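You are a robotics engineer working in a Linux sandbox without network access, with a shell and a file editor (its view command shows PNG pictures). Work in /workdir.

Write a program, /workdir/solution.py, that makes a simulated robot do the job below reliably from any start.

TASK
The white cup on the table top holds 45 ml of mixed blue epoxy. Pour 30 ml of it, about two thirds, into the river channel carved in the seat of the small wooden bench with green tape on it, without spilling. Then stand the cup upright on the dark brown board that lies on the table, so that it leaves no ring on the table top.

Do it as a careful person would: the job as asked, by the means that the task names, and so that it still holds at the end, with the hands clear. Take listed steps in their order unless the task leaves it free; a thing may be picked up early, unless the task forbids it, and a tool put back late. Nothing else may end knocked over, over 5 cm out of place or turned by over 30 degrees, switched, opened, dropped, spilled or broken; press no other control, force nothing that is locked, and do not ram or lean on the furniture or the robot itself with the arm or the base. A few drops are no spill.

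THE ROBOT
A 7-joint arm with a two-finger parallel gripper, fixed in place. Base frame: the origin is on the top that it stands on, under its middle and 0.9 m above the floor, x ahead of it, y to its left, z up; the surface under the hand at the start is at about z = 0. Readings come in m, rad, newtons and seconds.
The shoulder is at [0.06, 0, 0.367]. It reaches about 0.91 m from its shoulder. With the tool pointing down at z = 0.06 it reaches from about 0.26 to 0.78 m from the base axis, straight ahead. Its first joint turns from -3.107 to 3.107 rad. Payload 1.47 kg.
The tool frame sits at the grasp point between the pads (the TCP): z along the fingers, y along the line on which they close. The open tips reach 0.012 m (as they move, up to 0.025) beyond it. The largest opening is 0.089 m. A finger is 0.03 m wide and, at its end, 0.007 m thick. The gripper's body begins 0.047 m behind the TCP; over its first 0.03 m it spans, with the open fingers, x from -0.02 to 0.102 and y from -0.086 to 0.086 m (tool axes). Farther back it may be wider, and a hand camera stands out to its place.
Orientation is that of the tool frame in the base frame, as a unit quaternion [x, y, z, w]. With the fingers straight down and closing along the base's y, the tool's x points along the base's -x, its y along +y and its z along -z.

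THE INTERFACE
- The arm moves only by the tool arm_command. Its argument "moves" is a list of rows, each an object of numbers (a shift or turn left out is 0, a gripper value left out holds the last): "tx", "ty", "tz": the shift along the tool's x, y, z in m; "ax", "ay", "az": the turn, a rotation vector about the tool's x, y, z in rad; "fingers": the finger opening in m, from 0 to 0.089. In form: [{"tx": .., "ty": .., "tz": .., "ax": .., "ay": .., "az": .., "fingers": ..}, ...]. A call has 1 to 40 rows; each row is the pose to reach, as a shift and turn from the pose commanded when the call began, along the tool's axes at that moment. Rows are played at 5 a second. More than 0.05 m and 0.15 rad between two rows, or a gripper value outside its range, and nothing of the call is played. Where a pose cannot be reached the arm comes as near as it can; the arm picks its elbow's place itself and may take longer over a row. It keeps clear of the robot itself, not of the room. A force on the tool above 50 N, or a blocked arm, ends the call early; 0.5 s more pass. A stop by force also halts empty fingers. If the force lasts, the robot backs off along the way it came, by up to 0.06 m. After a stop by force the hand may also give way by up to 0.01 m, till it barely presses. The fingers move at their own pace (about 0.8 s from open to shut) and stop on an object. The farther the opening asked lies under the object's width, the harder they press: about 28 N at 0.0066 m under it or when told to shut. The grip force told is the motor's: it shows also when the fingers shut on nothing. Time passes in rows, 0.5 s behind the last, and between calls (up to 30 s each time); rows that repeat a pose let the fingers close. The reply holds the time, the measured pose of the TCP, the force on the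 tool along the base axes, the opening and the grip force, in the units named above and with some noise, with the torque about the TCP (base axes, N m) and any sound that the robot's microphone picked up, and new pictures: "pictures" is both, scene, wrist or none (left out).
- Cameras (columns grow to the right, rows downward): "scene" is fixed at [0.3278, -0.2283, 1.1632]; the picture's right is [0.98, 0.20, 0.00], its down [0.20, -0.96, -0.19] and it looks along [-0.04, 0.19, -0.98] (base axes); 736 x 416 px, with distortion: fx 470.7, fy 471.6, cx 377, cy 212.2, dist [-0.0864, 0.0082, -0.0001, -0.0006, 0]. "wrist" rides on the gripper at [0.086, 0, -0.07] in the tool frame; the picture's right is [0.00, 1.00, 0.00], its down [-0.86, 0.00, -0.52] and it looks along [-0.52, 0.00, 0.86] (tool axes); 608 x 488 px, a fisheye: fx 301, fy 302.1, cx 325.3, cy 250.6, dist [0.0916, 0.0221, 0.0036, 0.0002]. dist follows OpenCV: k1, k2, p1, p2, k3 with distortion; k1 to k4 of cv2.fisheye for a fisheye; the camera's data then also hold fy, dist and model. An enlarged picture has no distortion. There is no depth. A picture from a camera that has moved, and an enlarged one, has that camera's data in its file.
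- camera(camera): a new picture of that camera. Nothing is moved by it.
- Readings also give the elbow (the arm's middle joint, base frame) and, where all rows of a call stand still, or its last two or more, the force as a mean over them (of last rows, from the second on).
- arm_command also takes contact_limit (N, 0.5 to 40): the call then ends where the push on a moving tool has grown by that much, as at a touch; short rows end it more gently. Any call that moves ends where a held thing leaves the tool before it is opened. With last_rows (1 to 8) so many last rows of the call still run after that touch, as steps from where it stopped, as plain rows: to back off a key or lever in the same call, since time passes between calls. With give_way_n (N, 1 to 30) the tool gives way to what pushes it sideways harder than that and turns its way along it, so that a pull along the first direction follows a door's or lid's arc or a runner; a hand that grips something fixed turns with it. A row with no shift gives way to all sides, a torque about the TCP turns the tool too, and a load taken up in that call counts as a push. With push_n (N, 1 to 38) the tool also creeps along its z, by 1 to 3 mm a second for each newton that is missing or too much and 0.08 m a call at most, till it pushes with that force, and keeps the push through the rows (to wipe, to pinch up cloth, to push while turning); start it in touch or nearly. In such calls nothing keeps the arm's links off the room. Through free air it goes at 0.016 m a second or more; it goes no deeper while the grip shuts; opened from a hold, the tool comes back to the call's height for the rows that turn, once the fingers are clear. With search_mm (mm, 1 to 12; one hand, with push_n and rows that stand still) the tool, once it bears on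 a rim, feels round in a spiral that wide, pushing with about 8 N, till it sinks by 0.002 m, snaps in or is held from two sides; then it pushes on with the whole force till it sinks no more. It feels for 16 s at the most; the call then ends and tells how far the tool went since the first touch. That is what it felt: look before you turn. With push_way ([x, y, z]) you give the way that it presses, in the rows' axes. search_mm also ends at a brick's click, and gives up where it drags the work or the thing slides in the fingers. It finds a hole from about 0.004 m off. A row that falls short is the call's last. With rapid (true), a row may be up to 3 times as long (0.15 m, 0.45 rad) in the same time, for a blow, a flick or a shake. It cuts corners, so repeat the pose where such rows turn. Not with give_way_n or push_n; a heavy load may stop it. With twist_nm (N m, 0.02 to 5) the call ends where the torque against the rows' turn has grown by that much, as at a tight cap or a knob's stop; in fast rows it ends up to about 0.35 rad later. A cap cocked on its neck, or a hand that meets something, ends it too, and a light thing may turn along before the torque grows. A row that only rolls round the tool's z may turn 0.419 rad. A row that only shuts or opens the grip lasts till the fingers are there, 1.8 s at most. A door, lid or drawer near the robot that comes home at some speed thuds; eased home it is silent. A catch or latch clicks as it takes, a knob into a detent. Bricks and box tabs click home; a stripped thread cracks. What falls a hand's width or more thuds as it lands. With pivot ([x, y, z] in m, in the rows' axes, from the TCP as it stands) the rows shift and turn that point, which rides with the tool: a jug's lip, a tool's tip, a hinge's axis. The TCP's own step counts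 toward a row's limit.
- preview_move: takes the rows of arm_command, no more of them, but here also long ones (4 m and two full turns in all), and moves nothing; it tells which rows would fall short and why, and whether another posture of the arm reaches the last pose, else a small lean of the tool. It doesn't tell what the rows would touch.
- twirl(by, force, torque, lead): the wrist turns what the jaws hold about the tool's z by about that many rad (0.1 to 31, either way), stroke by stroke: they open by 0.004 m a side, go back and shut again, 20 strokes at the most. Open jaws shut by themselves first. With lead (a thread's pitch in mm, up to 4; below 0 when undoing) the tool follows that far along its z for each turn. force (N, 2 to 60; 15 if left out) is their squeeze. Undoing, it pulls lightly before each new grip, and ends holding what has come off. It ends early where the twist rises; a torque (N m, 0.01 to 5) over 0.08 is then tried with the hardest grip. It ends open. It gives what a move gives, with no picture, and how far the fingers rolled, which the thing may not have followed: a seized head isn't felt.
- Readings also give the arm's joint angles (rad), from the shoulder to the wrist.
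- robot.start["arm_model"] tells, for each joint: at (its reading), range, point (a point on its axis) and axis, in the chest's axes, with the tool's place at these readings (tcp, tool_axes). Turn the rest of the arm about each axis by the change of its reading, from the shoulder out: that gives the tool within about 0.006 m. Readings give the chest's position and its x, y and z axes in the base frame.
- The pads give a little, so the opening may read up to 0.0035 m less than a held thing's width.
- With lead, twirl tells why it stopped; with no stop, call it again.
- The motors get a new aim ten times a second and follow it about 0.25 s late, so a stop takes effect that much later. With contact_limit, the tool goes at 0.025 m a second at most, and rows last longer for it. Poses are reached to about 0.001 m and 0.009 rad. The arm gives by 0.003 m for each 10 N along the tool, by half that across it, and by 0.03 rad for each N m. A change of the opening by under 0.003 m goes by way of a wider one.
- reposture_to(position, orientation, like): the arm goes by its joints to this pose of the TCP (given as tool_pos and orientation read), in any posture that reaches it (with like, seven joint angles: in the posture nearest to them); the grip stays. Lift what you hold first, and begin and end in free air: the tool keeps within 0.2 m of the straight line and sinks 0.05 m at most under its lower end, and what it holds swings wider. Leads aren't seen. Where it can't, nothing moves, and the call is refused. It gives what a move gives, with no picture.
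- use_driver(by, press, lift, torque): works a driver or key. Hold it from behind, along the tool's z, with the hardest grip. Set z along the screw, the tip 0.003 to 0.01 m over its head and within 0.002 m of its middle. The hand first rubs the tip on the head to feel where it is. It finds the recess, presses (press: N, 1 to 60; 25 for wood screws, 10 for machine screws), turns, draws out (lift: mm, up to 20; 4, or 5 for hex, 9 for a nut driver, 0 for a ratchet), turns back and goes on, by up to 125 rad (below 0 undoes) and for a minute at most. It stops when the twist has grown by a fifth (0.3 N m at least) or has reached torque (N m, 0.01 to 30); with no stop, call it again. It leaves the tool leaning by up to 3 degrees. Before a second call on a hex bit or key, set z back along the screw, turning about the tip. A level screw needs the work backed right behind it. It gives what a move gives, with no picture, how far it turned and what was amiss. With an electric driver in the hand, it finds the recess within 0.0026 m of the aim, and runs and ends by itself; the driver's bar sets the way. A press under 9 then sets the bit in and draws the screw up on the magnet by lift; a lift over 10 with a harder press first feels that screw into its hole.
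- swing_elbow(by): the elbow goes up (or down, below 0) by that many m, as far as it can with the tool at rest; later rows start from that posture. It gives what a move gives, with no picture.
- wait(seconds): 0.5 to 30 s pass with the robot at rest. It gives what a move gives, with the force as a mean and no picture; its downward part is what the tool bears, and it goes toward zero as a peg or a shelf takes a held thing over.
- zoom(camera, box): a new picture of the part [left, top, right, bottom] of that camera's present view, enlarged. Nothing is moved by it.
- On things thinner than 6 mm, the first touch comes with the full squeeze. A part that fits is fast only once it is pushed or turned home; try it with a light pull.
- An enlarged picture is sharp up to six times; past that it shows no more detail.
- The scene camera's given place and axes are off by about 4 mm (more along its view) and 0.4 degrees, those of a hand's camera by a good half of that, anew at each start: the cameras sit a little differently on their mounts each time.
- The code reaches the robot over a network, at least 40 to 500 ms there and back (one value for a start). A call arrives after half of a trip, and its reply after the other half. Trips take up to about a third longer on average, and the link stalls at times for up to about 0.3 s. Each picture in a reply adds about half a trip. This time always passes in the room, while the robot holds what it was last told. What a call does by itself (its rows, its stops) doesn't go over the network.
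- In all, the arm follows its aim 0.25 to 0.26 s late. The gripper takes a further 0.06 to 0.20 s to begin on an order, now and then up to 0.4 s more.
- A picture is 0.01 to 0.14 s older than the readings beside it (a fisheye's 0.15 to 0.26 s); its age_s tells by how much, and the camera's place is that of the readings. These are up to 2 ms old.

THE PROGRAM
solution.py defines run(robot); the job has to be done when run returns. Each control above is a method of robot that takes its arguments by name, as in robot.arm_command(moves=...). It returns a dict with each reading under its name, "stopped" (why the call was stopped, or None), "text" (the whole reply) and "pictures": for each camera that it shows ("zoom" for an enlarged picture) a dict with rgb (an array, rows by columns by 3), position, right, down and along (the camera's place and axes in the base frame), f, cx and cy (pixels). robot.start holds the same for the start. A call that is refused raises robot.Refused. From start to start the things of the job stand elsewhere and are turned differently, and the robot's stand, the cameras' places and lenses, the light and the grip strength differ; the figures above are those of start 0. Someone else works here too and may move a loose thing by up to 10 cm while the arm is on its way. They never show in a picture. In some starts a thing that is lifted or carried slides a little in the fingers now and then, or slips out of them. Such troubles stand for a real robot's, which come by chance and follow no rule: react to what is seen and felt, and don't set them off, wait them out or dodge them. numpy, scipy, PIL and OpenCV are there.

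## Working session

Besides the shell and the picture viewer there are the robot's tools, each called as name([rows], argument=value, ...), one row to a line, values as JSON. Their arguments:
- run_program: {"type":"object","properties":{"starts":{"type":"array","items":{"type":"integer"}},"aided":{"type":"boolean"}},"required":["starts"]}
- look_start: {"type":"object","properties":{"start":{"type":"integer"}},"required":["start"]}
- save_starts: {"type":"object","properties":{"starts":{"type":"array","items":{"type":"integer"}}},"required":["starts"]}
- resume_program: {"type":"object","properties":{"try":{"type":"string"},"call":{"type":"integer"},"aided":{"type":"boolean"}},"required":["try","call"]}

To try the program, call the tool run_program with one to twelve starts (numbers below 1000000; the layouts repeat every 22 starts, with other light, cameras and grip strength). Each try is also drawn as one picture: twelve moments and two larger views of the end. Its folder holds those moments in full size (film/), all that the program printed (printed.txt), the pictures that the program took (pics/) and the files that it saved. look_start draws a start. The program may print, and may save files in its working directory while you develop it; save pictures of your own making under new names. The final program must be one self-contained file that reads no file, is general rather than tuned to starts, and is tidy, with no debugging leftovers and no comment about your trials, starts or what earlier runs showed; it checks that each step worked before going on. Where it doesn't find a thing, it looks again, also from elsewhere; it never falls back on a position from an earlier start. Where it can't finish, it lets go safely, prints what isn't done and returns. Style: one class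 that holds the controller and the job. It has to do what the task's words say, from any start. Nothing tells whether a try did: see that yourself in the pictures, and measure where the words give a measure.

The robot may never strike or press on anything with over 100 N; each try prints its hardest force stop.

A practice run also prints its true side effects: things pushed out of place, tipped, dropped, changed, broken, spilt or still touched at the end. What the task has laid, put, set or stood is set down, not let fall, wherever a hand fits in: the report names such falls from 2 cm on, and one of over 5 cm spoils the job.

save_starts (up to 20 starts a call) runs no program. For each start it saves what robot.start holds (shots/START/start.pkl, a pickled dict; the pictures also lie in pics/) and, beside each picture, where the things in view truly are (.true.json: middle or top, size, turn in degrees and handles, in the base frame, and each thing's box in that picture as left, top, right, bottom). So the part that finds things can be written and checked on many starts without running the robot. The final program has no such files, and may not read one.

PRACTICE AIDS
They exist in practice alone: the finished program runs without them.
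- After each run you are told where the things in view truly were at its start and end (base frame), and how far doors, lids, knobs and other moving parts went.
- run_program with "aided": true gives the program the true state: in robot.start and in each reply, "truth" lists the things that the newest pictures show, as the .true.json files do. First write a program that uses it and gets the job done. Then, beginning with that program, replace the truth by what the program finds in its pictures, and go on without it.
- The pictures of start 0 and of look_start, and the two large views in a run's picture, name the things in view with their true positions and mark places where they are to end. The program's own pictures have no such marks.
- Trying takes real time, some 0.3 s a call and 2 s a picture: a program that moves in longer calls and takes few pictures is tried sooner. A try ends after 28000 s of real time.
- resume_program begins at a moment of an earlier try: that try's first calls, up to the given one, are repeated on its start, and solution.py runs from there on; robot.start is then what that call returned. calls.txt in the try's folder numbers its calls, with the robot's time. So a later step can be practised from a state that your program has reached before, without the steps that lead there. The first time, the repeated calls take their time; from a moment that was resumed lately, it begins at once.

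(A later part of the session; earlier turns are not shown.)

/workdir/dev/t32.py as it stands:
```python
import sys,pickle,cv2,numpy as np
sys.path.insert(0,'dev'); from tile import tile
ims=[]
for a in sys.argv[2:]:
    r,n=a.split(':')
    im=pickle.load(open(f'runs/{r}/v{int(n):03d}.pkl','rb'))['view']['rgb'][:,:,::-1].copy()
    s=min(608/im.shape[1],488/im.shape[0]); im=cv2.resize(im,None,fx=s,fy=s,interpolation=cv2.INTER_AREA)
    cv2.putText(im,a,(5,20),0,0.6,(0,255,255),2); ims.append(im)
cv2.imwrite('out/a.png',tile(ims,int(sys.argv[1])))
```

```bash
cd /workdir && for s in 0 6 10; do echo "== $s"; cat runs/027_start$s/say.txt | cut -c1-230; done
```

```text
== 0
[  2    0.0] look_round ('cup', 'bench', 'board') lost set() cam 0.55 [ 1.4  0.2 -0.4] | gap 0.0888 f 0.2 | cup [-2. -1.  0.] bench -3.8 -0.7 -0.2 board -0.5 2.0 0.4
[  3   19.5] above total 3.91 cost 2.65 pitch 25 facing -48 dq [-0. -0.  0. -0.  0.  0. -0.] | gap 0.0888 f 0.0 | cup [-2. -1.  0.] bench -3.8 -0.7 -0.2 board -0.5 2.0 0.4
[  5   19.5] look_round ('cup', 'bench', 'board') lost set() cam 0.57 [ 0.8 -0.9 -1.5] | gap 0.0888 f 0.0 | cup [ 1.6 -2.7 -0. ] bench -4.3 -0.7 -0.2 board -6.5 -0.6 0.6
[  8   29.2] centre_cup | gap 0.0888 f 0.1 | cup [ 0.2 -0.6 -0. ] bench -4.3 -0.7 -0.2 board -6.5 -0.6 0.6
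[ 10   37.6] gauge hold [-12.    2.3  60.2] up [ 0.909 -0.002 -0.417] | gap 0.0888 f 0.0 | held [-0.   0.1  0.1] tilt 0.3/0 bench -4.3 -0.7 -0.2 board -6.5 -0.6 0.6
[ 12   42.0] grip 0.0760 | gap 0.0774 f 3.5 | cup [-0.1  1.4 -0. ] bench -4.3 -0.7 -0.2 board -6.5 -0.6 0.6
[ 15   46.7] gauge hold [-11.3  -0.   59.6] up [ 0.904  0.007 -0.428] | gap 0.0774 f 2.5 | held [ 0.3 -0.2  0.1] tilt 0.1/0 bench -4.3 -0.7 -0.2 board -6.5 -0.6 0.6
[ 17   46.7] look_round ('bench',) lost set() cam 0.57 [ 0.8 -0.9 -1.5] | gap 0.0774 f 2.5 | held [ 0.3 -0.2  0.1] tilt 0.1/0 bench -4.3 -0.7 -0.2 board -6.5 -0.6 0.6
[ 20   59.3] look_round ('bench',) lost set() cam 0.57 [ 0.8 -0.9 -1.5] | gap 0.0767 f 2.6 | held [ 1.   0.2 -0.3] tilt 0.2/2 bench -4.3 -0.7 -0.2 board -6.5 -0.6 0.6
[ 20   59.3] over cost 0.84 share 0.44 side 90 dq [ 0.  0.  0. -0. -0.  0.  0.] | gap 0.0767 f 2.6 | held [ 1.   0.2 -0.3] tilt 0.2/2 bench -4.3 -0.7 -0.2 board -6.5 -0.6 0.6
[ 21   59.3] gauge hold [-11.2  -2.   59.4] up [ 0.917  0.011 -0.399] | gap 0.0767 f 2.6 | held [ 2.2 -1.6 -0.5] tilt 1.7/2 bench -4.3 -0.7 -0.2 board -6.5 -0.6 0.6
[ 23   68.2] gauge hold [-11.5  -1.9  58.1] up [ 0.913  0.011 -0.407] | gap 0.0772 f 2.6 | held [ 1.8 -1.6 -1. ] tilt 45.0/45 bench -4.3 -0.7 -0.2 board -6.5 -0.6 0.6
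[ 23   68.2] recheck bench wrist | gap 0.0772 f 2.6 | held [ 1.8 -1.6 -1. ] tilt 45.0/45 bench -2.3 -2.7 -1.0 board -6.5 -0.6 0.6
[ 26   72.7] gauge hold [-12.2  -2.1  56.6] up [ 0.93   0.038 -0.366] | gap 0.0766 f 2.0 | held [ 1.8 -0.6 -0.9] tilt 62.1/62 bench -2.3 -2.7 -1.0 board -6.5 -0.6 0.6
[ 28   86.8] tilt 76.6 | gap 0.0766 f 2.0 | held [ 2.3 -1.2 -0.9] tilt 76.5/77 bench -2.3 -2.7 -1.0 board -6.5 -0.6 0.6
[ 30   88.3] gauge hold [-12.3  -2.   56.5] up [ 0.932  0.032 -0.36 ] | gap 0.0766 f 1.7 | held [ 2.3 -1.2 -0.7] tilt 76.9/77 bench -2.3 -2.7 -1.0 board -6.5 -0.6 0.6
[ 31   91.6] tilt 78.6 | gap 0.0766 f 1.6 | held [ 2.2 -0.1 -1. ] tilt 78.4/78 bench -2.3 -2.7 -1.0 board -6.5 -0.6 0.6
[ 33  100.2] gauge hold [-12.3  -1.8  56.5] up [ 0.931  0.036 -0.362] | gap 0.0766 f 2.0 | held [ 2.1 -0.1 -0.9] tilt 78.1/78 bench -2.3 -2.7 -1.0 board -6.5 -0.6 0.6
[ 38  112.6] gauge hold [-12.5  -2.6  57.9] up [ 0.932  0.036 -0.36 ] | gap 0.0766 f 1.7 | held [ 2.2 -1.6 -0. ] tilt 0.1/0 bench -2.3 -2.7 -1.0 board -6.5 -0.6 0.6
[ 39  112.6] VOLUME 15.0 -> 20.0 | gap 0.0766 f 1.7 | held [ 2.2 -1.6 -0. ] tilt 0.1/0 bench -2.3 -2.7 -1.0 board -6.5 -0.6 0.6
[ 40  112.6] gauge hold [-12.5  -2.5  57.9] up [ 0.932  0.038 -0.361] | gap 0.0766 f 1.7 | held [ 2.2 -1.5 -0. ] tilt 0.2/0 bench -2.3 -2.7 -1.0 board -6.5 -0.6 0.6
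[ 42  117.6] gauge hold [-12.6  -2.4  57.6] up [ 0.927  0.047 -0.372] | gap 0.0766 f 1.7 | held [ 1.4 -1.  -1.4] tilt 44.5/45 bench -2.3 -2.7 -1.0 board -6.5 -0.6 0.6
[ 42  117.6] recheck bench wrist | gap 0.0766 f 1.7 | held [ 1.4 -1.  -1.4] tilt 44.5/45 bench -1.7 -2.2 -1.0 board -6.5 -0.6 0.6
[ 45  122.6] gauge hold [-12.1  -2.1  56.8] up [ 0.932  0.036 -0.36 ] | gap 0.0766 f 1.8 | held [ 2.1 -0.5 -1.1] tilt 73.1/73 bench -1.7 -2.2 -1.0 board -6.5 -0.6 0.6
[ 46  129.3] tilt 78.1 | gap 0.0766 f 2.3 | held [ 2.3 -0.5 -0.8] tilt 78.2/78 bench -1.7 -2.2 -1.0 board -6.5 -0.6 0.6
[ 48  130.9] gauge hold [-12.3  -1.6  56.5] up [ 0.933  0.034 -0.359] | gap 0.0766 f 2.0 | held [ 2.2 -0.5 -0.3] tilt 78.4/78 bench -1.7 -2.2 -1.0 board -6.5 -0.6 0.6
[ 49  134.2] tilt 80.1 | gap 0.0766 f 1.8 | held [ 1.7 -0.6 -0.9] tilt 80.0/80 bench -1.7 -2.2 -1.0 board -6.5 -0.6 0.6
[ 51  142.8] gauge hold [-12.4  -2.   56.7] up [ 0.932  0.035 -0.359] | gap 0.0766 f 1.5 | held [ 1.6 -0.6 -1.2] tilt 79.9/80 bench -1.7 -2.2 -1.0 board -6.5 -0.6 0.6
[ 56  154.8] gauge hold [-12.3  -2.3  57.5] up [ 0.932  0.038 -0.361] | gap 0.0766 f 1.7 | held [ 2.2 -1.5  0.3] tilt 0.2/0 bench -1.7 -2.2 -1.0 board -6.5 -0.6 0.6
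[ 57  154.8] VOLUME 12.2 -> 12.2 | gap 0.0766 f 1.7 | held [ 2.2 -1.5  0.3] tilt 0.2/0 bench -1.7 -2.2 -1.0 board -6.5 -0.6 0.6
[ 59  154.8] look_round ('board',) lost set() cam 0.57 [ 0.8 -0.9 -1.5] | gap 0.0766 f 1.7 | held [ 2.2 -1.5  0.3] tilt 0.2/0 bench -1.7 -2.2 -1.0 board -5.6 -0.6 0.6
[ 63  164.1] look_round ('board',) lost set() cam 0.57 [ 0.8 -0.9 -1.5] | gap 0.0765 f 1.5 | held [ 1.4 -1.8 -0.7] tilt 0.4/3 bench -1.7 -2.2 -1.0 board -6.0 -0.7 0.6
[ 65  168.7] gauge hold [-10.8  -1.3  56.2] up [ 0.941 -0.012 -0.339] | gap 0.0765 f 0.9 | held [2.1 0.  0.3] tilt 3.0/3 bench -1.7 -2.2 -1.0 board -6.0 -0.7 0.6
[ 66  168.7] recheck board scene | gap 0.0765 f 0.9 | held [2.1 0.  0.3] tilt 3.0/3 bench -1.7 -2.2 -1.0 board -7.1 0.3 1.0
[ 68  171.4] gauge hold [-10.5  -1.5  55.7] up [ 0.942 -0.01  -0.337] | gap 0.0765 f 0.8 | held [2.2 0.3 0.3] tilt 2.9/3 bench -1.7 -2.2 -1.0 board -7.1 0.3 1.0
[ 69  171.4] recheck board scene | gap 0.0765 f 0.8 | held [2.2 0.3 0.3] tilt 2.9/3 bench -1.7 -2.2 -1.0 board -7.0 -0.2 0.6
[ 85  661.6] set_down [0.328  0.2064 0.019 ] | gap 0.0765 f 0.9 | held [2.3 0.4 0.7] tilt 3.0/3 bench -1.7 -2.2 -1.0 board -7.0 -0.2 0.6
[ 88  666.0] gauge hold [-10.6  -1.7  55.1] up [ 0.94   0.004 -0.342] | gap 0.0765 f 0.8 | held [2.2 0.  0.5] tilt 2.1/2 bench -1.7 -2.2 -1.0 board -7.0 -0.2 0.6
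[ 89  668.4] grip 0.0890 | gap 0.0888 f 0.1 | cup [2.  0.8 0. ] bench -1.7 -2.2 -1.0 board -7.0 -0.2 0.6
[ 90  670.8] down | gap 0.0888 f 0.1 | cup [2.  0.8 0. ] bench -1.7 -2.2 -1.0 board -7.0 -0.2 0.6
[109 1162.0] centre_cup | gap 0.0888 f 0.1 | cup [ 0.8 -1.1  0. ] bench -1.7 -2.2 -1.0 board -7.0 -0.2 0.6
[110 1162.0] recheck board wrist | gap 0.0888 f 0.1 | cup [ 0.8 -1.1  0. ] bench -1.7 -2.2 -1.0 board -2.5 -1.2 2.2
[111 1165.5] end | gap 0.0888 f 0.1 | cup [ 0.8 -1.1  0. ] bench -1.7 -2.2 -1.0 board -2.5 -1.2 2.2
== 6
[  2    0.0] look_round ('cup', 'bench', 'board') lost set() cam 0.46 [ 3.   0.2 -5.8] | gap 0.0886 f 0.1 | cup [-2.1  1.3  0. ] bench -1.4 -1.4 0.5 board 1.7 -2.4 1.0
[  3   16.1] above total 3.09 cost 1.60 pitch 25 facing 124 dq [ 0.01 -0.01 -0.01 -0.    0.01  0.   -0.01] | gap 0.0886 f 0.1 | cup [-2.1  1.3  0. ] bench -1.4 -1.4 0.5 board 1.7 -2.4 1.0
[  5   16.1] look_round ('cup', 'bench', 'board') lost set() cam 0.48 [ 4.   0.6 -6.5] | gap 0.0886 f 0.1 | cup [-0.6 -0.7 -0. ] bench -2.3 3.7 0.1 board 1.5 -2.6 1.0
[  8   25.7] centre_cup | gap 0.0886 f 0.0 | cup [ 0.4  1.4 -0. ] bench -2.3 3.7 0.1 board 1.5 -2.6 1.0
[ 10   34.4] gauge hold [-9.7  1.4 58.4] up [ 0.909 -0.004 -0.418] | gap 0.0886 f 0.1 | held [ 0.1  0.2 -0.4] tilt 0.2/0 bench -2.3 3.7 0.1 board 1.5 -2.6 1.0
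[ 12   38.9] grip 0.0760 | gap 0.0771 f 2.4 | cup [ 0.3  0.2 -0. ] bench -2.3 3.7 0.1 board 1.5 -2.6 1.0
[ 15   43.8] gauge hold [-14.4   0.   60.4] up [ 0.919 -0.002 -0.395] | gap 0.0767 f 2.1 | held [-0.2  0.6 -0.5] tilt 2.2/2 bench -2.3 3.7 0.1 board 1.5 -2.6 1.0
[ 17   43.8] look_round ('bench',) lost set() cam 0.49 [ 3.3  0.8 -5.8] | gap 0.0767 f 2.1 | held [-0.2  0.6  0.5] tilt 2.2/2 bench -2.3 3.7 0.1 board 1.5 -2.6 1.0
[ 20   54.8] look_round ('bench',) lost set() cam 0.49 [ 3.3  0.8 -5.8] | gap 0.0767 f 1.8 | held [ 0.5  0.2 -0.1] tilt 0.4/1 bench -2.0 3.7 0.5 board 1.5 -2.6 1.0
[ 20   54.8] over cost 0.95 share 0.44 side -90 dq [-0.    0.01  0.   -0.   -0.    0.   -0.  ] | gap 0.0767 f 1.8 | held [ 0.5  0.2 -0.1] tilt 0.4/1 bench -2.0 3.7 0.5 board 1.5 -2.6 1.0
[ 21   54.8] gauge hold [-14.3  -0.7  60.6] up [ 0.917 -0.001 -0.399] | gap 0.0767 f 1.8 | held [-0.1 -0.2 -0.2] tilt 0.7/1 bench -2.0 3.7 0.5 board 1.5 -2.6 1.0
[ 23   62.7] gauge hold [-13.7   0.3  60.6] up [ 0.918 -0.001 -0.396] | gap 0.0767 f 2.0 | held [ 0.5  0.1 -1.3] tilt 44.8/45 bench -2.0 3.7 0.5 board 1.5 -2.6 1.0
[ 23   62.7] recheck bench wrist | gap 0.0767 f 2.0 | held [ 0.5  0.1 -1.3] tilt 44.8/45 bench 2.0 0.2 -0.2 board 1.5 -2.6 1.0
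[ 26   67.7] gauge hold [-13.8   0.6  60.8] up [ 0.92  -0.003 -0.393] | gap 0.0767 f 2.3 | held [-0.1 -0.3 -0.5] tilt 64.1/64 bench 2.0 0.2 -0.2 board 1.5 -2.6 1.0
[ 28   80.2] tilt 76.6 | gap 0.0767 f 1.7 | held [-0.  -0.5 -0.8] tilt 76.9/77 bench 2.0 0.2 -0.2 board 1.5 -2.6 1.0
[ 30   81.8] gauge hold [-14.    0.5  61.3] up [ 0.915  0.003 -0.403] | gap 0.0767 f 2.0 | held [-0.5 -0.3 -0.7] tilt 77.2/77 bench 2.0 0.2 -0.2 board 1.5 -2.6 1.0
[ 31   85.9] tilt 78.6 | gap 0.0767 f 1.9 | held [-0.5 -0.5 -0.6] tilt 78.5/78 bench 2.0 0.2 -0.2 board 1.5 -2.6 1.0
[ 33   94.5] gauge hold [-13.5   0.8  60.6] up [ 0.917  0.013 -0.398] | gap 0.0767 f 1.9 | held [ 0.2 -0.6 -0.8] tilt 79.1/78 bench 2.0 0.2 -0.2 board 1.5 -2.6 1.0
[ 38  107.7] gauge hold [-14.   -0.2  60.4] up [ 0.918 -0.003 -0.397] | gap 0.0767 f 1.8 | held [-0.2  0.4 -0.8] tilt 1.2/1 bench 2.0 0.2 -0.2 board 1.5 -2.6 1.0
[ 39  107.7] VOLUME 15.0 -> 19.7 | gap 0.0767 f 1.8 | held [-0.2  0.4 -0.8] tilt 1.2/1 bench 2.0 0.2 -0.2 board 1.5 -2.6 1.0
[ 40  107.7] gauge hold [-14.   -0.1  60.4] up [ 0.918 -0.005 -0.395] | gap 0.0767 f 1.8 | held [-0.1  0.4 -0.9] tilt 1.4/1 bench 2.0 0.2 -0.2 board 1.5 -2.6 1.0
[ 42  113.2] gauge hold [-13.9   0.1  61.1] up [ 0.918 -0.003 -0.397] | gap 0.0767 f 1.6 | held [ 0.2 -0.3 -1.2] tilt 45.3/45 bench 2.0 0.2 -0.2 board 1.5 -2.6 1.0
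[ 42  113.2] recheck bench wrist | gap 0.0767 f 1.6 | held [ 0.2 -0.3 -1.2] tilt 45.3/45 bench 1.5 0.7 0.1 board 1.5 -2.6 1.0
[ 45  118.4] gauge hold [-14.1   0.4  60.7] up [ 0.917 -0.    -0.398] | gap 0.0767 f 1.9 | held [ 0.1 -0.1 -1.4] tilt 72.7/73 bench 1.5 0.7 0.1 board 1.5 -2.6 1.0
[ 46  124.5] tilt 78.0 | gap 0.0767 f 1.4 | held [-0.1 -0.8 -1.1] tilt 78.0/78 bench 1.5 0.7 0.1 board 1.5 -2.6 1.0
[ 48  126.1] gauge hold [-14.2   0.5  61.5] up [ 0.914  0.004 -0.406] | gap 0.0767 f 2.3 | held [-0.9 -0.8 -1.2] tilt 78.2/78 bench 1.5 0.7 0.1 board 1.5 -2.6 1.0
[ 49  129.8] tilt 80.0 | gap 0.0767 f 1.9 | held [-1.3  0.1 -1.4] tilt 79.6/79 bench 1.5 0.7 0.1 board 1.5 -2.6 1.0
[ 51  138.5] gauge hold [-13.8   0.8  61.2] up [ 0.915  0.002 -0.404] | gap 0.0767 f 1.5 | held [-0.8 -0.2 -1.6] tilt 79.5/79 bench 1.5 0.7 0.1 board 1.5 -2.6 1.0
[ 56  151.1] gauge hold [-14.6   2.1  54.9] up [ 0.952 -0.075 -0.296] | gap 0.0767 f 0.7 | held [ 1.2 -1.   0.5] tilt 7.7/8 bench 1.5 0.7 0.1 board 1.5 -2.6 1.0
[ 59  156.8] gauge hold [-15.3   1.8  55.1] up [ 0.954 -0.085 -0.286] | gap 0.0767 f 1.1 | held [ 1.2 -0.2 -0.1] tilt 1.3/1 bench 1.5 0.7 0.1 board 1.5 -2.6 1.0
[ 60  156.8] VOLUME 12.4 -> 18.8 | gap 0.0767 f 1.1 | held [ 1.2 -0.2 -0.1] tilt 1.3/1 bench 1.5 0.7 0.1 board 1.5 -2.6 1.0
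[ 61  156.8] gauge hold [-15.3   1.8  55.1] up [ 0.954 -0.087 -0.286] | gap 0.0767 f 1.1 | held [ 1.1 -0.2 -0.2] tilt 1.4/1 bench 1.5 0.7 0.1 board 1.5 -2.6 1.0
[ 63  162.3] gauge hold [-14.7   2.1  55.1] up [ 0.955 -0.086 -0.285] | gap 0.0767 f 0.7 | held [ 1.  -1.2 -0.1] tilt 45.2/45 bench 1.5 0.7 0.1 board 1.5 -2.6 1.0
[ 63  162.3] recheck bench wrist | gap 0.0767 f 0.7 | held [ 1.  -1.2 -0.1] tilt 45.2/45 bench 1.5 1.2 -0.2 board 1.5 -2.6 1.0
[ 66  167.5] gauge hold [-14.4   3.5  53.6] up [ 0.959 -0.118 -0.258] | gap 0.0767 f 0.9 | held [ 0.7 -1.7 -1.6] tilt 71.2/71 bench 1.5 1.2 -0.2 board 1.5 -2.6 1.0
[ 67  175.5] tilt 79.1 | gap 0.0767 f 0.9 | held [-0.9 -2.4 -0.3] tilt 78.8/76 bench 1.5 1.2 -0.2 board 1.5 -2.6 1.0
[ 69  177.1] gauge hold [-14.1   2.7  49.7] up [ 0.971 -0.121 -0.206] | gap 0.0767 f 1.0 | held [ 1.9 -1.5  1.1] tilt 78.6/76 bench 1.5 1.2 -0.2 board 1.5 -2.6 1.0
[ 71  186.0] tilt 81.1 | gap 0.0767 f 0.7 | held [ 1.2 -1.4  0.5] tilt 81.3/79 bench 1.5 1.2 -0.2 board 1.5 -2.6 1.0
[ 73  194.6] gauge hold [-14.2   4.2  50.7] up [ 0.967 -0.161 -0.198] | gap 0.0767 f 1.2 | held [ 0.6 -1.6 -1.3] tilt 78.9/79 bench 1.5 1.2 -0.2 board 1.5 -2.6 1.0
[ 78  207.8] gauge hold [-14.8   3.5  50.7] up [ 0.966 -0.158 -0.203] | gap 0.0767 f 1.2 | held [ 1.5 -1.4  0.6] tilt 0.3/1 bench 1.5 1.2 -0.2 board 1.5 -2.6 1.0
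[ 79  207.8] VOLUME 10.3 -> 10.3 | gap 0.0767 f 1.2 | held [ 1.5 -1.4  0.6] tilt 0.3/1 bench 1.5 1.2 -0.2 board 1.5 -2.6 1.0
[ 81  207.8] look_round ('board',) lost set() cam 0.49 [ 3.3  0.8 -5.8] | gap 0.0767 f 1.2 | held [ 1.5 -1.4  0.6] tilt 0.3/1 bench 1.5 1.2 -0.2 board 1.5 -2.6 1.0
[ 84  216.1] look_round ('board',) lost set() cam 0.49 [ 3.3  0.8 -5.8] | gap 0.0767 f 1.1 | held [-1.2 -1.9  0.4] tilt 4.0/3 bench 1.5 1.2 -0.2 board 1.5 -2.6 1.0
[ 89  225.1] gauge hold [-15.3   2.1  52.7] up [ 0.985 -0.093 -0.147] | gap 0.0767 f 0.9 | held [-0.8 -2.2  0.3] tilt 8.1/8 bench 1.5 1.2 -0.2 board 1.5 -2.6 1.0
[ 90  225.1] recheck board scene | gap 0.0767 f 0.9 | held [ 0.2 -2.2  0.3] tilt 8.1/8 bench 1.5 1.2 -0.2 board 1.5 -2.6 1.1
[ 94  231.3] gauge hold [-14.9   2.4  52.2] up [ 0.985 -0.084 -0.151] | gap 0.0767 f 0.8 | held [-0.2 -2.2  1. ] tilt 8.4/8 bench 1.5 1.2 -0.2 board 1.5 -2.6 1.1
[ 95  231.3] recheck board scene | gap 0.0767 f 0.8 | held [-0.2 -2.2  1. ] tilt 8.4/8 bench 1.5 1.2 -0.2 board 1.5 -2.1 1.1
[111  722.7] set_down [0.8175 0.2394 0.019 ] | gap 0.0767 f 0.1 | held [-0.2 -2.2  1. ] tilt 8.4/8 bench 1.5 1.2 -0.2 board 1.5 -2.1 1.1
[116  729.6] grip 0.0729 | gap 0.0737 f 3.3 | held [-0.3 -2.9  1.7] tilt 8.4/8 bench 1.5 1.2 -0.2 board 1.5 -2.1 1.1
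[118  731.9] gauge hold [-17.6   1.9  54. ] up [ 0.983 -0.085 -0.162] | gap 0.0737 f 2.9 | held [ 0.1 -0.9 -0.9] tilt 7.8/8 bench 1.5 1.2 -0.2 board 1.5 -2.1 1.1
[119  735.3] grip 0.0890 | gap 0.0884 f 0.0 | cup [-1.6  1.2  0. ] bench 1.5 1.2 -0.2 board 1.5 -2.1 1.1
[120  737.8] down | gap 0.0884 f 0.1 | cup [-1.6  2.2  0. ] bench 1.5 1.2 -0.2 board 1.5 -2.1 1.1
[139 1230.1] centre_cup | gap 0.0884 f 0.1 | cup [2.5 4.5 0. ] bench 1.5 1.2 -0.2 board 1.5 -2.1 1.1
[140 1230.1] recheck board wrist | gap 0.0884 f 0.1 | cup [2.5 4.5 0. ] bench 1.5 1.2 -0.2 board -1.0 -1.1 0.4
[141 1233.6] end | gap 0.0884 f 0.1 | cup [2.5 4.5 0. ] bench 1.5 1.2 -0.2 board -1.0 -1.1 0.4
== 10
[  2    0.0] look_round ('cup', 'bench', 'board') lost set() cam 0.47 [-0.8 -0.6  0.6] | gap 0.0888 f 0.0 | cup [ 2.7  2.5 -0. ] bench -0.1 -1.5 0.0 board 2.4 -0.4 -0.2
[  3   20.4] above total 2.76 cost 1.62 pitch 25 facing -102 dq [-0.01 -0.03  0.05 -0.01 -0.04  0.01  0.03] | gap 0.0888 f 0.1 | cup [ 2.7  2.5 -0. ] bench -0.1 -1.5 0.0 board 2.4 -0.4 -0.2
[  5   20.4] look_round ('cup', 'bench', 'board') lost set() cam 0.47 [-0.8 -0.6  0.6] | gap 0.0888 f 0.1 | cup [ 3.  -4.1 -0. ] bench -2.6 -3.0 0.0 board 2.7 -0.4 -0.2
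[  8   30.9] centre_cup | gap 0.0888 f 0.1 | cup [ 1.8 -1.4 -0. ] bench -2.6 -3.0 0.0 board 2.7 -0.4 -0.2
[ 10   40.4] gauge hold [-9.5  0.5 58.9] up [ 0.909  0.002 -0.416] | gap 0.0888 f 0.0 | held [ 1.6 -0.3  0.5] tilt 0.4/0 bench -2.6 -3.0 0.0 board 2.7 -0.4 -0.2
[ 12   45.6] grip 0.0760 | gap 0.0771 f 3.7 | cup [-0.2  1.  -0. ] bench -2.6 -3.0 0.0 board 2.7 -0.4 -0.2
[ 15   50.9] gauge hold [-14.1  -1.5  59.1] up [ 0.905 -0.018 -0.426] | gap 0.0768 f 1.6 | held [ 1.5  0.3 -0.2] tilt 1.1/1 bench -2.6 -3.0 0.0 board 2.7 -0.4 -0.2
[ 17   50.9] look_round ('bench',) lost set() cam 0.47 [-0.8 -0.6  0.6] | gap 0.0768 f 1.6 | held [ 1.5  0.3 -0.2] tilt 1.1/1 bench -2.6 -3.0 0.0 board 2.7 -0.4 -0.2
[ 21   67.2] look_round ('bench',) lost set() cam 0.47 [-0.8 -0.6  0.6] | gap 0.0768 f 1.7 | held [-0.7 -2.3  1.6] tilt 0.2/4 bench -2.9 2.1 3.7 board 2.7 -0.4 -0.2
[ 21   67.2] over cost 0.84 share 0.44 side 90 dq [ 0.01  0.   -0.    0.    0.    0.    0.  ] | gap 0.0768 f 1.7 | held [-0.7 -2.3  1.6] tilt 0.2/4 bench -2.9 2.1 3.7 board 2.7 -0.4 -0.2
[ 22   67.2] gauge hold [-16.9   0.2  59.6] up [ 0.937 -0.015 -0.349] | gap 0.0768 f 1.7 | held [ 0.2 -0.  -0.3] tilt 4.9/4 bench -2.9 2.1 3.7 board 2.7 -0.4 -0.2
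[ 24   77.6] gauge hold [-17.2  -0.5  60.1] up [ 0.936 -0.021 -0.353] | gap 0.0768 f 1.4 | held [ 0.2  0.6 -0.9] tilt 45.4/45 bench -2.9 2.1 3.7 board 2.7 -0.4 -0.2
[ 24   77.6] recheck bench wrist | gap 0.0768 f 1.4 | held [ 0.2  0.6 -0.9] tilt 45.4/45 bench 0.1 1.3 0.9 board 2.7 -0.4 -0.2
[ 27   83.2] gauge hold [-17.1  -1.3  60.6] up [ 0.933 -0.014 -0.359] | gap 0.0768 f 1.4 | held [ 0.4  0.3 -1.7] tilt 63.3/64 bench 0.1 1.3 0.9 board 2.7 -0.4 -0.2
[ 29   96.9] tilt 76.6 | gap 0.0768 f 1.2 | held [ 0.6  0.2 -1.4] tilt 76.8/77 bench 0.1 1.3 0.9 board 2.7 -0.4 -0.2
[ 31   98.7] gauge hold [-17.   -1.   60.1] up [ 0.936 -0.004 -0.353] | gap 0.0768 f 1.8 | held [-0.1  0.2 -1. ] tilt 76.2/77 bench 0.1 1.3 0.9 board 2.7 -0.4 -0.2
[ 32  103.2] tilt 78.6 | gap 0.0768 f 2.2 | held [ 0.1  0.4 -1.6] tilt 78.2/79 bench 0.1 1.3 0.9 board 2.7 -0.4 -0.2
[ 34  112.0] gauge hold [-17.1  -1.4  59.9] up [ 0.936 -0.008 -0.353] | gap 0.0768 f 1.3 | held [-0.1  0.5 -1.9] tilt 78.4/79 bench 0.1 1.3 0.9 board 2.7 -0.4 -0.2
[ 39  125.6] gauge hold [-17.3   0.   59.2] up [ 0.935 -0.019 -0.354] | gap 0.0768 f 1.1 | held [-0.1 -0.3  0. ] tilt 0.8/1 bench 0.1 1.3 0.9 board 2.7 -0.4 -0.2
[ 40  125.6] VOLUME 15.0 -> 17.6 | gap 0.0768 f 1.1 | held [-0.1 -0.3  0. ] tilt 0.8/1 bench 0.1 1.3 0.9 board 2.7 -0.4 -0.2
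[ 41  125.6] gauge hold [-17.3  -0.   59.2] up [ 0.935 -0.019 -0.353] | gap 0.0768 f 1.1 | held [-0.1 -0.3  0. ] tilt 0.7/1 bench 0.1 1.3 0.9 board 2.7 -0.4 -0.2
[ 43  132.1] gauge hold [-17.1   0.1  59.6] up [ 0.935 -0.017 -0.354] | gap 0.0768 f 1.1 | held [-0.2 -0.1 -0.9] tilt 44.8/45 bench 0.1 1.3 0.9 board 2.7 -0.4 -0.2
[ 43  132.1] recheck bench wrist | gap 0.0768 f 1.1 | held [-0.2 -0.1 -0.9] tilt 44.8/45 bench 1.1 0.3 0.3 board 2.7 -0.4 -0.2
[ 46  138.4] gauge hold [-17.4  -1.3  60.7] up [ 0.932 -0.017 -0.361] | gap 0.0768 f 2.1 | held [ 0.6  1.1 -1.1] tilt 73.2/73 bench 1.1 0.3 0.3 board 2.7 -0.4 -0.2
[ 47  144.1] tilt 77.4 | gap 0.0768 f 1.4 | held [ 0.9  1.1 -1.6] tilt 77.4/78 bench 1.1 0.3 0.3 board 2.7 -0.4 -0.2
[ 49  145.8] gauge hold [-17.   -1.1  59.9] up [ 0.936 -0.007 -0.351] | gap 0.0768 f 1.0 | held [ 0.7  0.4 -1.4] tilt 76.8/78 bench 1.1 0.3 0.3 board 2.7 -0.4 -0.2
[ 50  150.6] tilt 79.4 | gap 0.0768 f 1.6 | held [ 0.4 -0.2 -1.8] tilt 79.5/80 bench 1.1 0.3 0.3 board 2.7 -0.4 -0.2
[ 52  159.3] gauge hold [-16.9  -1.3  59.7] up [ 0.937 -0.009 -0.35 ] | gap 0.0768 f 1.5 | held [ 0.3 -0.5 -1.9] tilt 79.5/80 bench 1.1 0.3 0.3 board 2.7 -0.4 -0.2
[ 57  172.7] gauge hold [-16.7  -0.3  59.5] up [ 0.936 -0.019 -0.352] | gap 0.0768 f 1.9 | held [ 0.2  0.4 -0. ] tilt 0.7/1 bench 1.1 0.3 0.3 board 2.7 -0.4 -0.2
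[ 58  172.7] VOLUME 13.6 -> 13.9 | gap 0.0768 f 1.9 | held [ 0.2  0.4 -0. ] tilt 0.7/1 bench 1.1 0.3 0.3 board 2.7 -0.4 -0.2
[ 60  172.7] look_round ('board',) lost set() cam 0.47 [-0.8 -0.6  0.6] | gap 0.0768 f 1.9 | held [ 0.2  0.4 -0. ] tilt 0.7/1 bench 1.1 0.3 0.3 board 2.7 -0.4 -0.2
[ 63  181.7] look_round ('board',) lost set() cam 0.47 [-0.8 -0.6  0.6] | gap 0.0768 f 1.8 | held [-0.3 -0.2 -0.3] tilt 0.0/0 bench 1.1 0.3 0.3 board 2.2 -0.4 -0.0
[ 65  187.2] gauge hold [-16.2  -0.7  59.6] up [ 0.936 -0.017 -0.351] | gap 0.0768 f 1.9 | held [ 0.6 -0.7  0.6] tilt 0.2/0 bench 1.1 0.3 0.3 board 2.2 -0.4 -0.0
[ 65  187.2] recheck board wrist | gap 0.0768 f 1.9 | held [ 0.6 -0.7  0.6] tilt 0.2/0 bench 1.1 0.3 0.3 board 4.7 0.1 -0.2
[ 67  189.8] gauge hold [-16.   -0.6  58.8] up [ 0.937 -0.019 -0.349] | gap 0.0768 f 1.4 | held [ 0.8 -0.6  0.3] tilt 0.2/0 bench 1.1 0.3 0.3 board 4.7 0.1 -0.2
[ 67  189.8] recheck board wrist | gap 0.0768 f 1.4 | held [ 0.8 -0.6  0.3] tilt 0.2/0 bench 1.1 0.3 0.3 board 1.7 0.1 -0.0
[ 83  683.9] set_down [0.3629 0.0541 0.019 ] | gap 0.0768 f 1.8 | held [ 0.8 -0.6  0.6] tilt 0.2/0 bench 1.1 0.3 0.3 board 1.7 0.1 -0.0
[ 86  688.9] gauge hold [-16.1  -0.6  57.1] up [ 0.939 -0.02  -0.342] | gap 0.0767 f 1.3 | held [ 1.  -0.8  1. ] tilt 0.6/0 bench 1.1 0.3 0.3 board 1.7 0.1 -0.0
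[ 87  692.3] grip 0.0890 | gap 0.0889 f 0.0 | cup [ 1.5 -0.8  0. ] bench 1.1 0.3 0.3 board 1.7 0.1 -0.0
[ 88  695.0] down | gap 0.0889 f 0.1 | cup [ 1.5 -0.8  0. ] bench 1.1 0.3 0.3 board 1.7 0.1 -0.0
[107 1190.0] centre_cup | gap 0.0889 f 0.1 | cup [-0.4 -0.7  0. ] bench 1.1 0.3 0.3 board 1.7 0.1 -0.0
[108 1190.0] recheck board wrist | gap 0.0889 f 0.1 | cup [-0.4 -0.7  0. ] bench 1.1 0.3 0.3 board 1.7 -1.9 -0.2
[109 1194.5] end | gap 0.0889 f 0.0 | cup [-0.4 -0.7  0. ] bench 1.1 0.3 0.3 board 1.7 -1.9 -0.2
```

View /workdir/runs/027_start6/film.png

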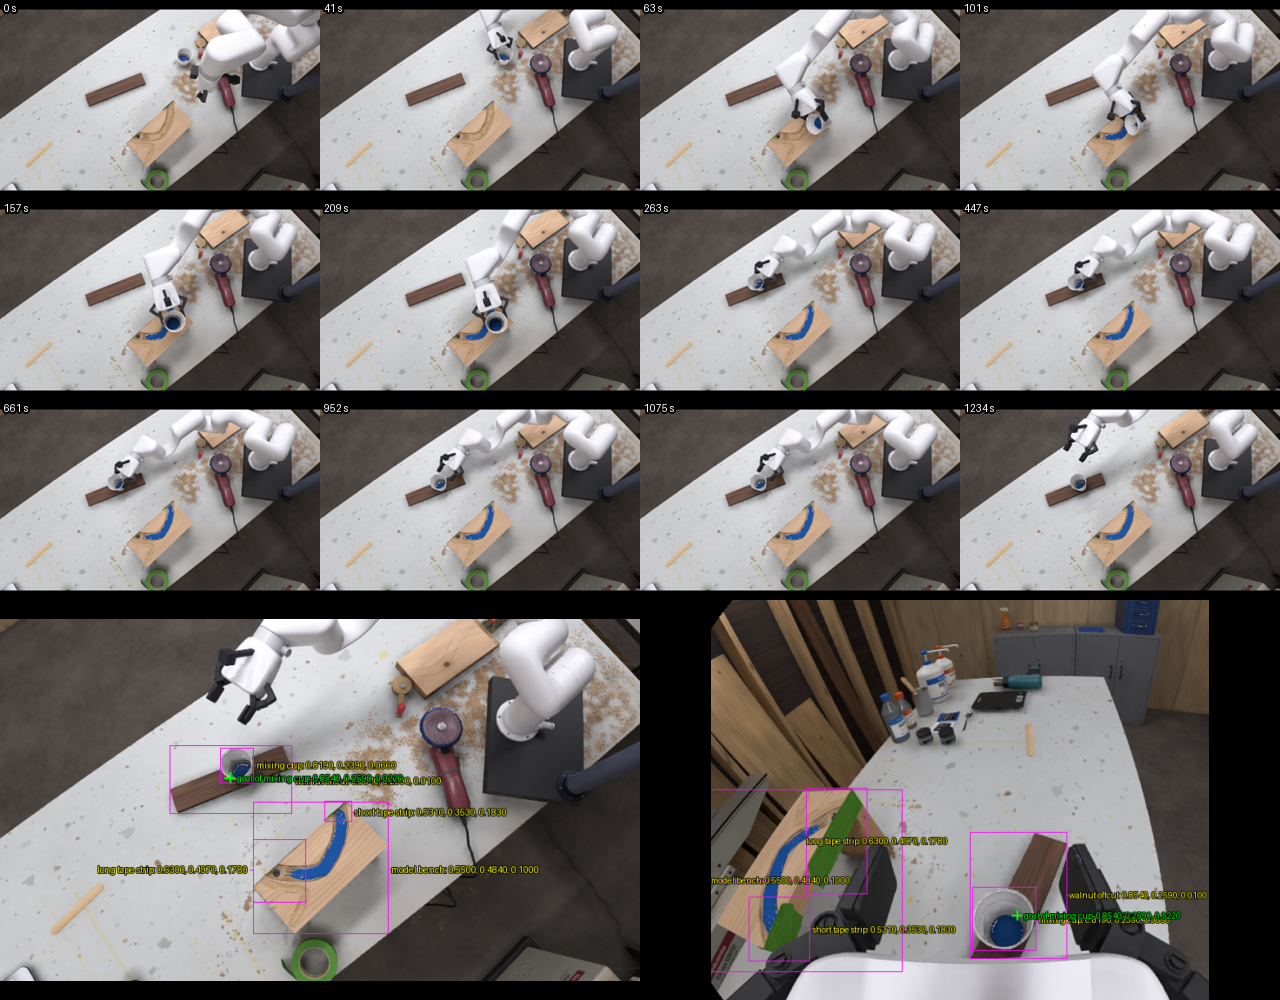

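```bash
cd /workdir && python3 dev/t32.py 3 027_start0:38 027_start0:39 027_start0:57 027_start6:39 027_start6:60 027_start6:79 027_start10:40 027_start10:58 027_start6:69; cat dev/t38.py | head -40; cat dev/lib.py
```

```text
exec(open('dev/t15.py').read().split("def draw_board")[0])
CAM={}
def VC(r,n):
    if r not in CAM:
        best=[]
        for k in (2,5,7):
            if not os.path.exists(f'runs/{r}/v{k:03d}.pkl'): continue
            v,d=V(r,k)
            if d['camera']!='wrist' or d['box'] is not None: continue
            v['position']=d['pos']+d['R']@(0.086,0,-0.07); best.append(camera_error(v,d['pos'],d['R']))
        CAM[r]=max(best,key=lambda b:b[0])[1]
    v,d=V(r,n); v['position']=d['pos']+d['R']@((0.086,0,-0.07)+CAM[r]); return v,d
def views(r):
    for f in sorted(glob.glob(f'runs/{r}/v*.pkl')):
        d=load(f)
        if d['hold'] is not None and d['camera']=='wrist' and d['box'] is None: yield int(f[-7:-4])
if __name__=='__main__':
  for r in sorted(glob.glob(f'runs/{sys.argv[1]}')):
    r=r[5:]
    for n in views(r):
        v,d=VC(r,n); att=d['R']@d['hold'][1].T; foot=d['pos']-att@d['hold'][0]; t=d['truth']['mixing cup']
        t0=time.time(); f,a,c=fit_rim(v,foot,att)
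        rel=att.T@a[:,2]
        print(r,n,c,'err',np.round((f+0.047*a[:,2]-t['centre'])@att*1000,1),'tilt %.1f/%d'%(np.degrees(np.arccos(a[2,2])),t['tilt']),'rel',np.round(np.degrees(rel[:2]),1),'slide',np.round((f+GRIP_HEIGHT*a[:,2]-foot-GRIP_HEIGHT*att[:,2])@att*1000,1),f'{time.time()-t0:.1f}s')
import pickle,sys,json,time,glob,os
exec(''.join(open(f).read() for f in ('src/a_head.py','src/b_geom.py','src/c_vision.py','src/c_fine.py')),globals())
sys.path.insert(0,'dev')
from tile import tile
np.set_printoptions(precision=4,suppress=True,linewidth=200)
def load(f): return pickle.load(open(f,'rb'))
def truth(s):
    T={x['name']:x for f in ('scene','wrist') for x in json.load(open(f'shots/{s%22}/pics/000_{f}.true.json'))['things']}
    return (np.array(T['mixing cup']['centre'][:2]),np.r_[T['model bench']['centre'][:2],T['model bench']['yaw']*DEG],
      np.r_[T['walnut offcut']['centre'][:2],(T['walnut offcut']['yaw']+90)*DEG])
def err(p,t,period=1):
    d=rotate(about_z(-t[2]),np.r_[(p-t)[:2],0])*1000
    return f"{d[0]:5.1f} {d[1]:5.1f} {wrap(period*(p[2]-t[2]))/period/DEG:4.1f}"
```

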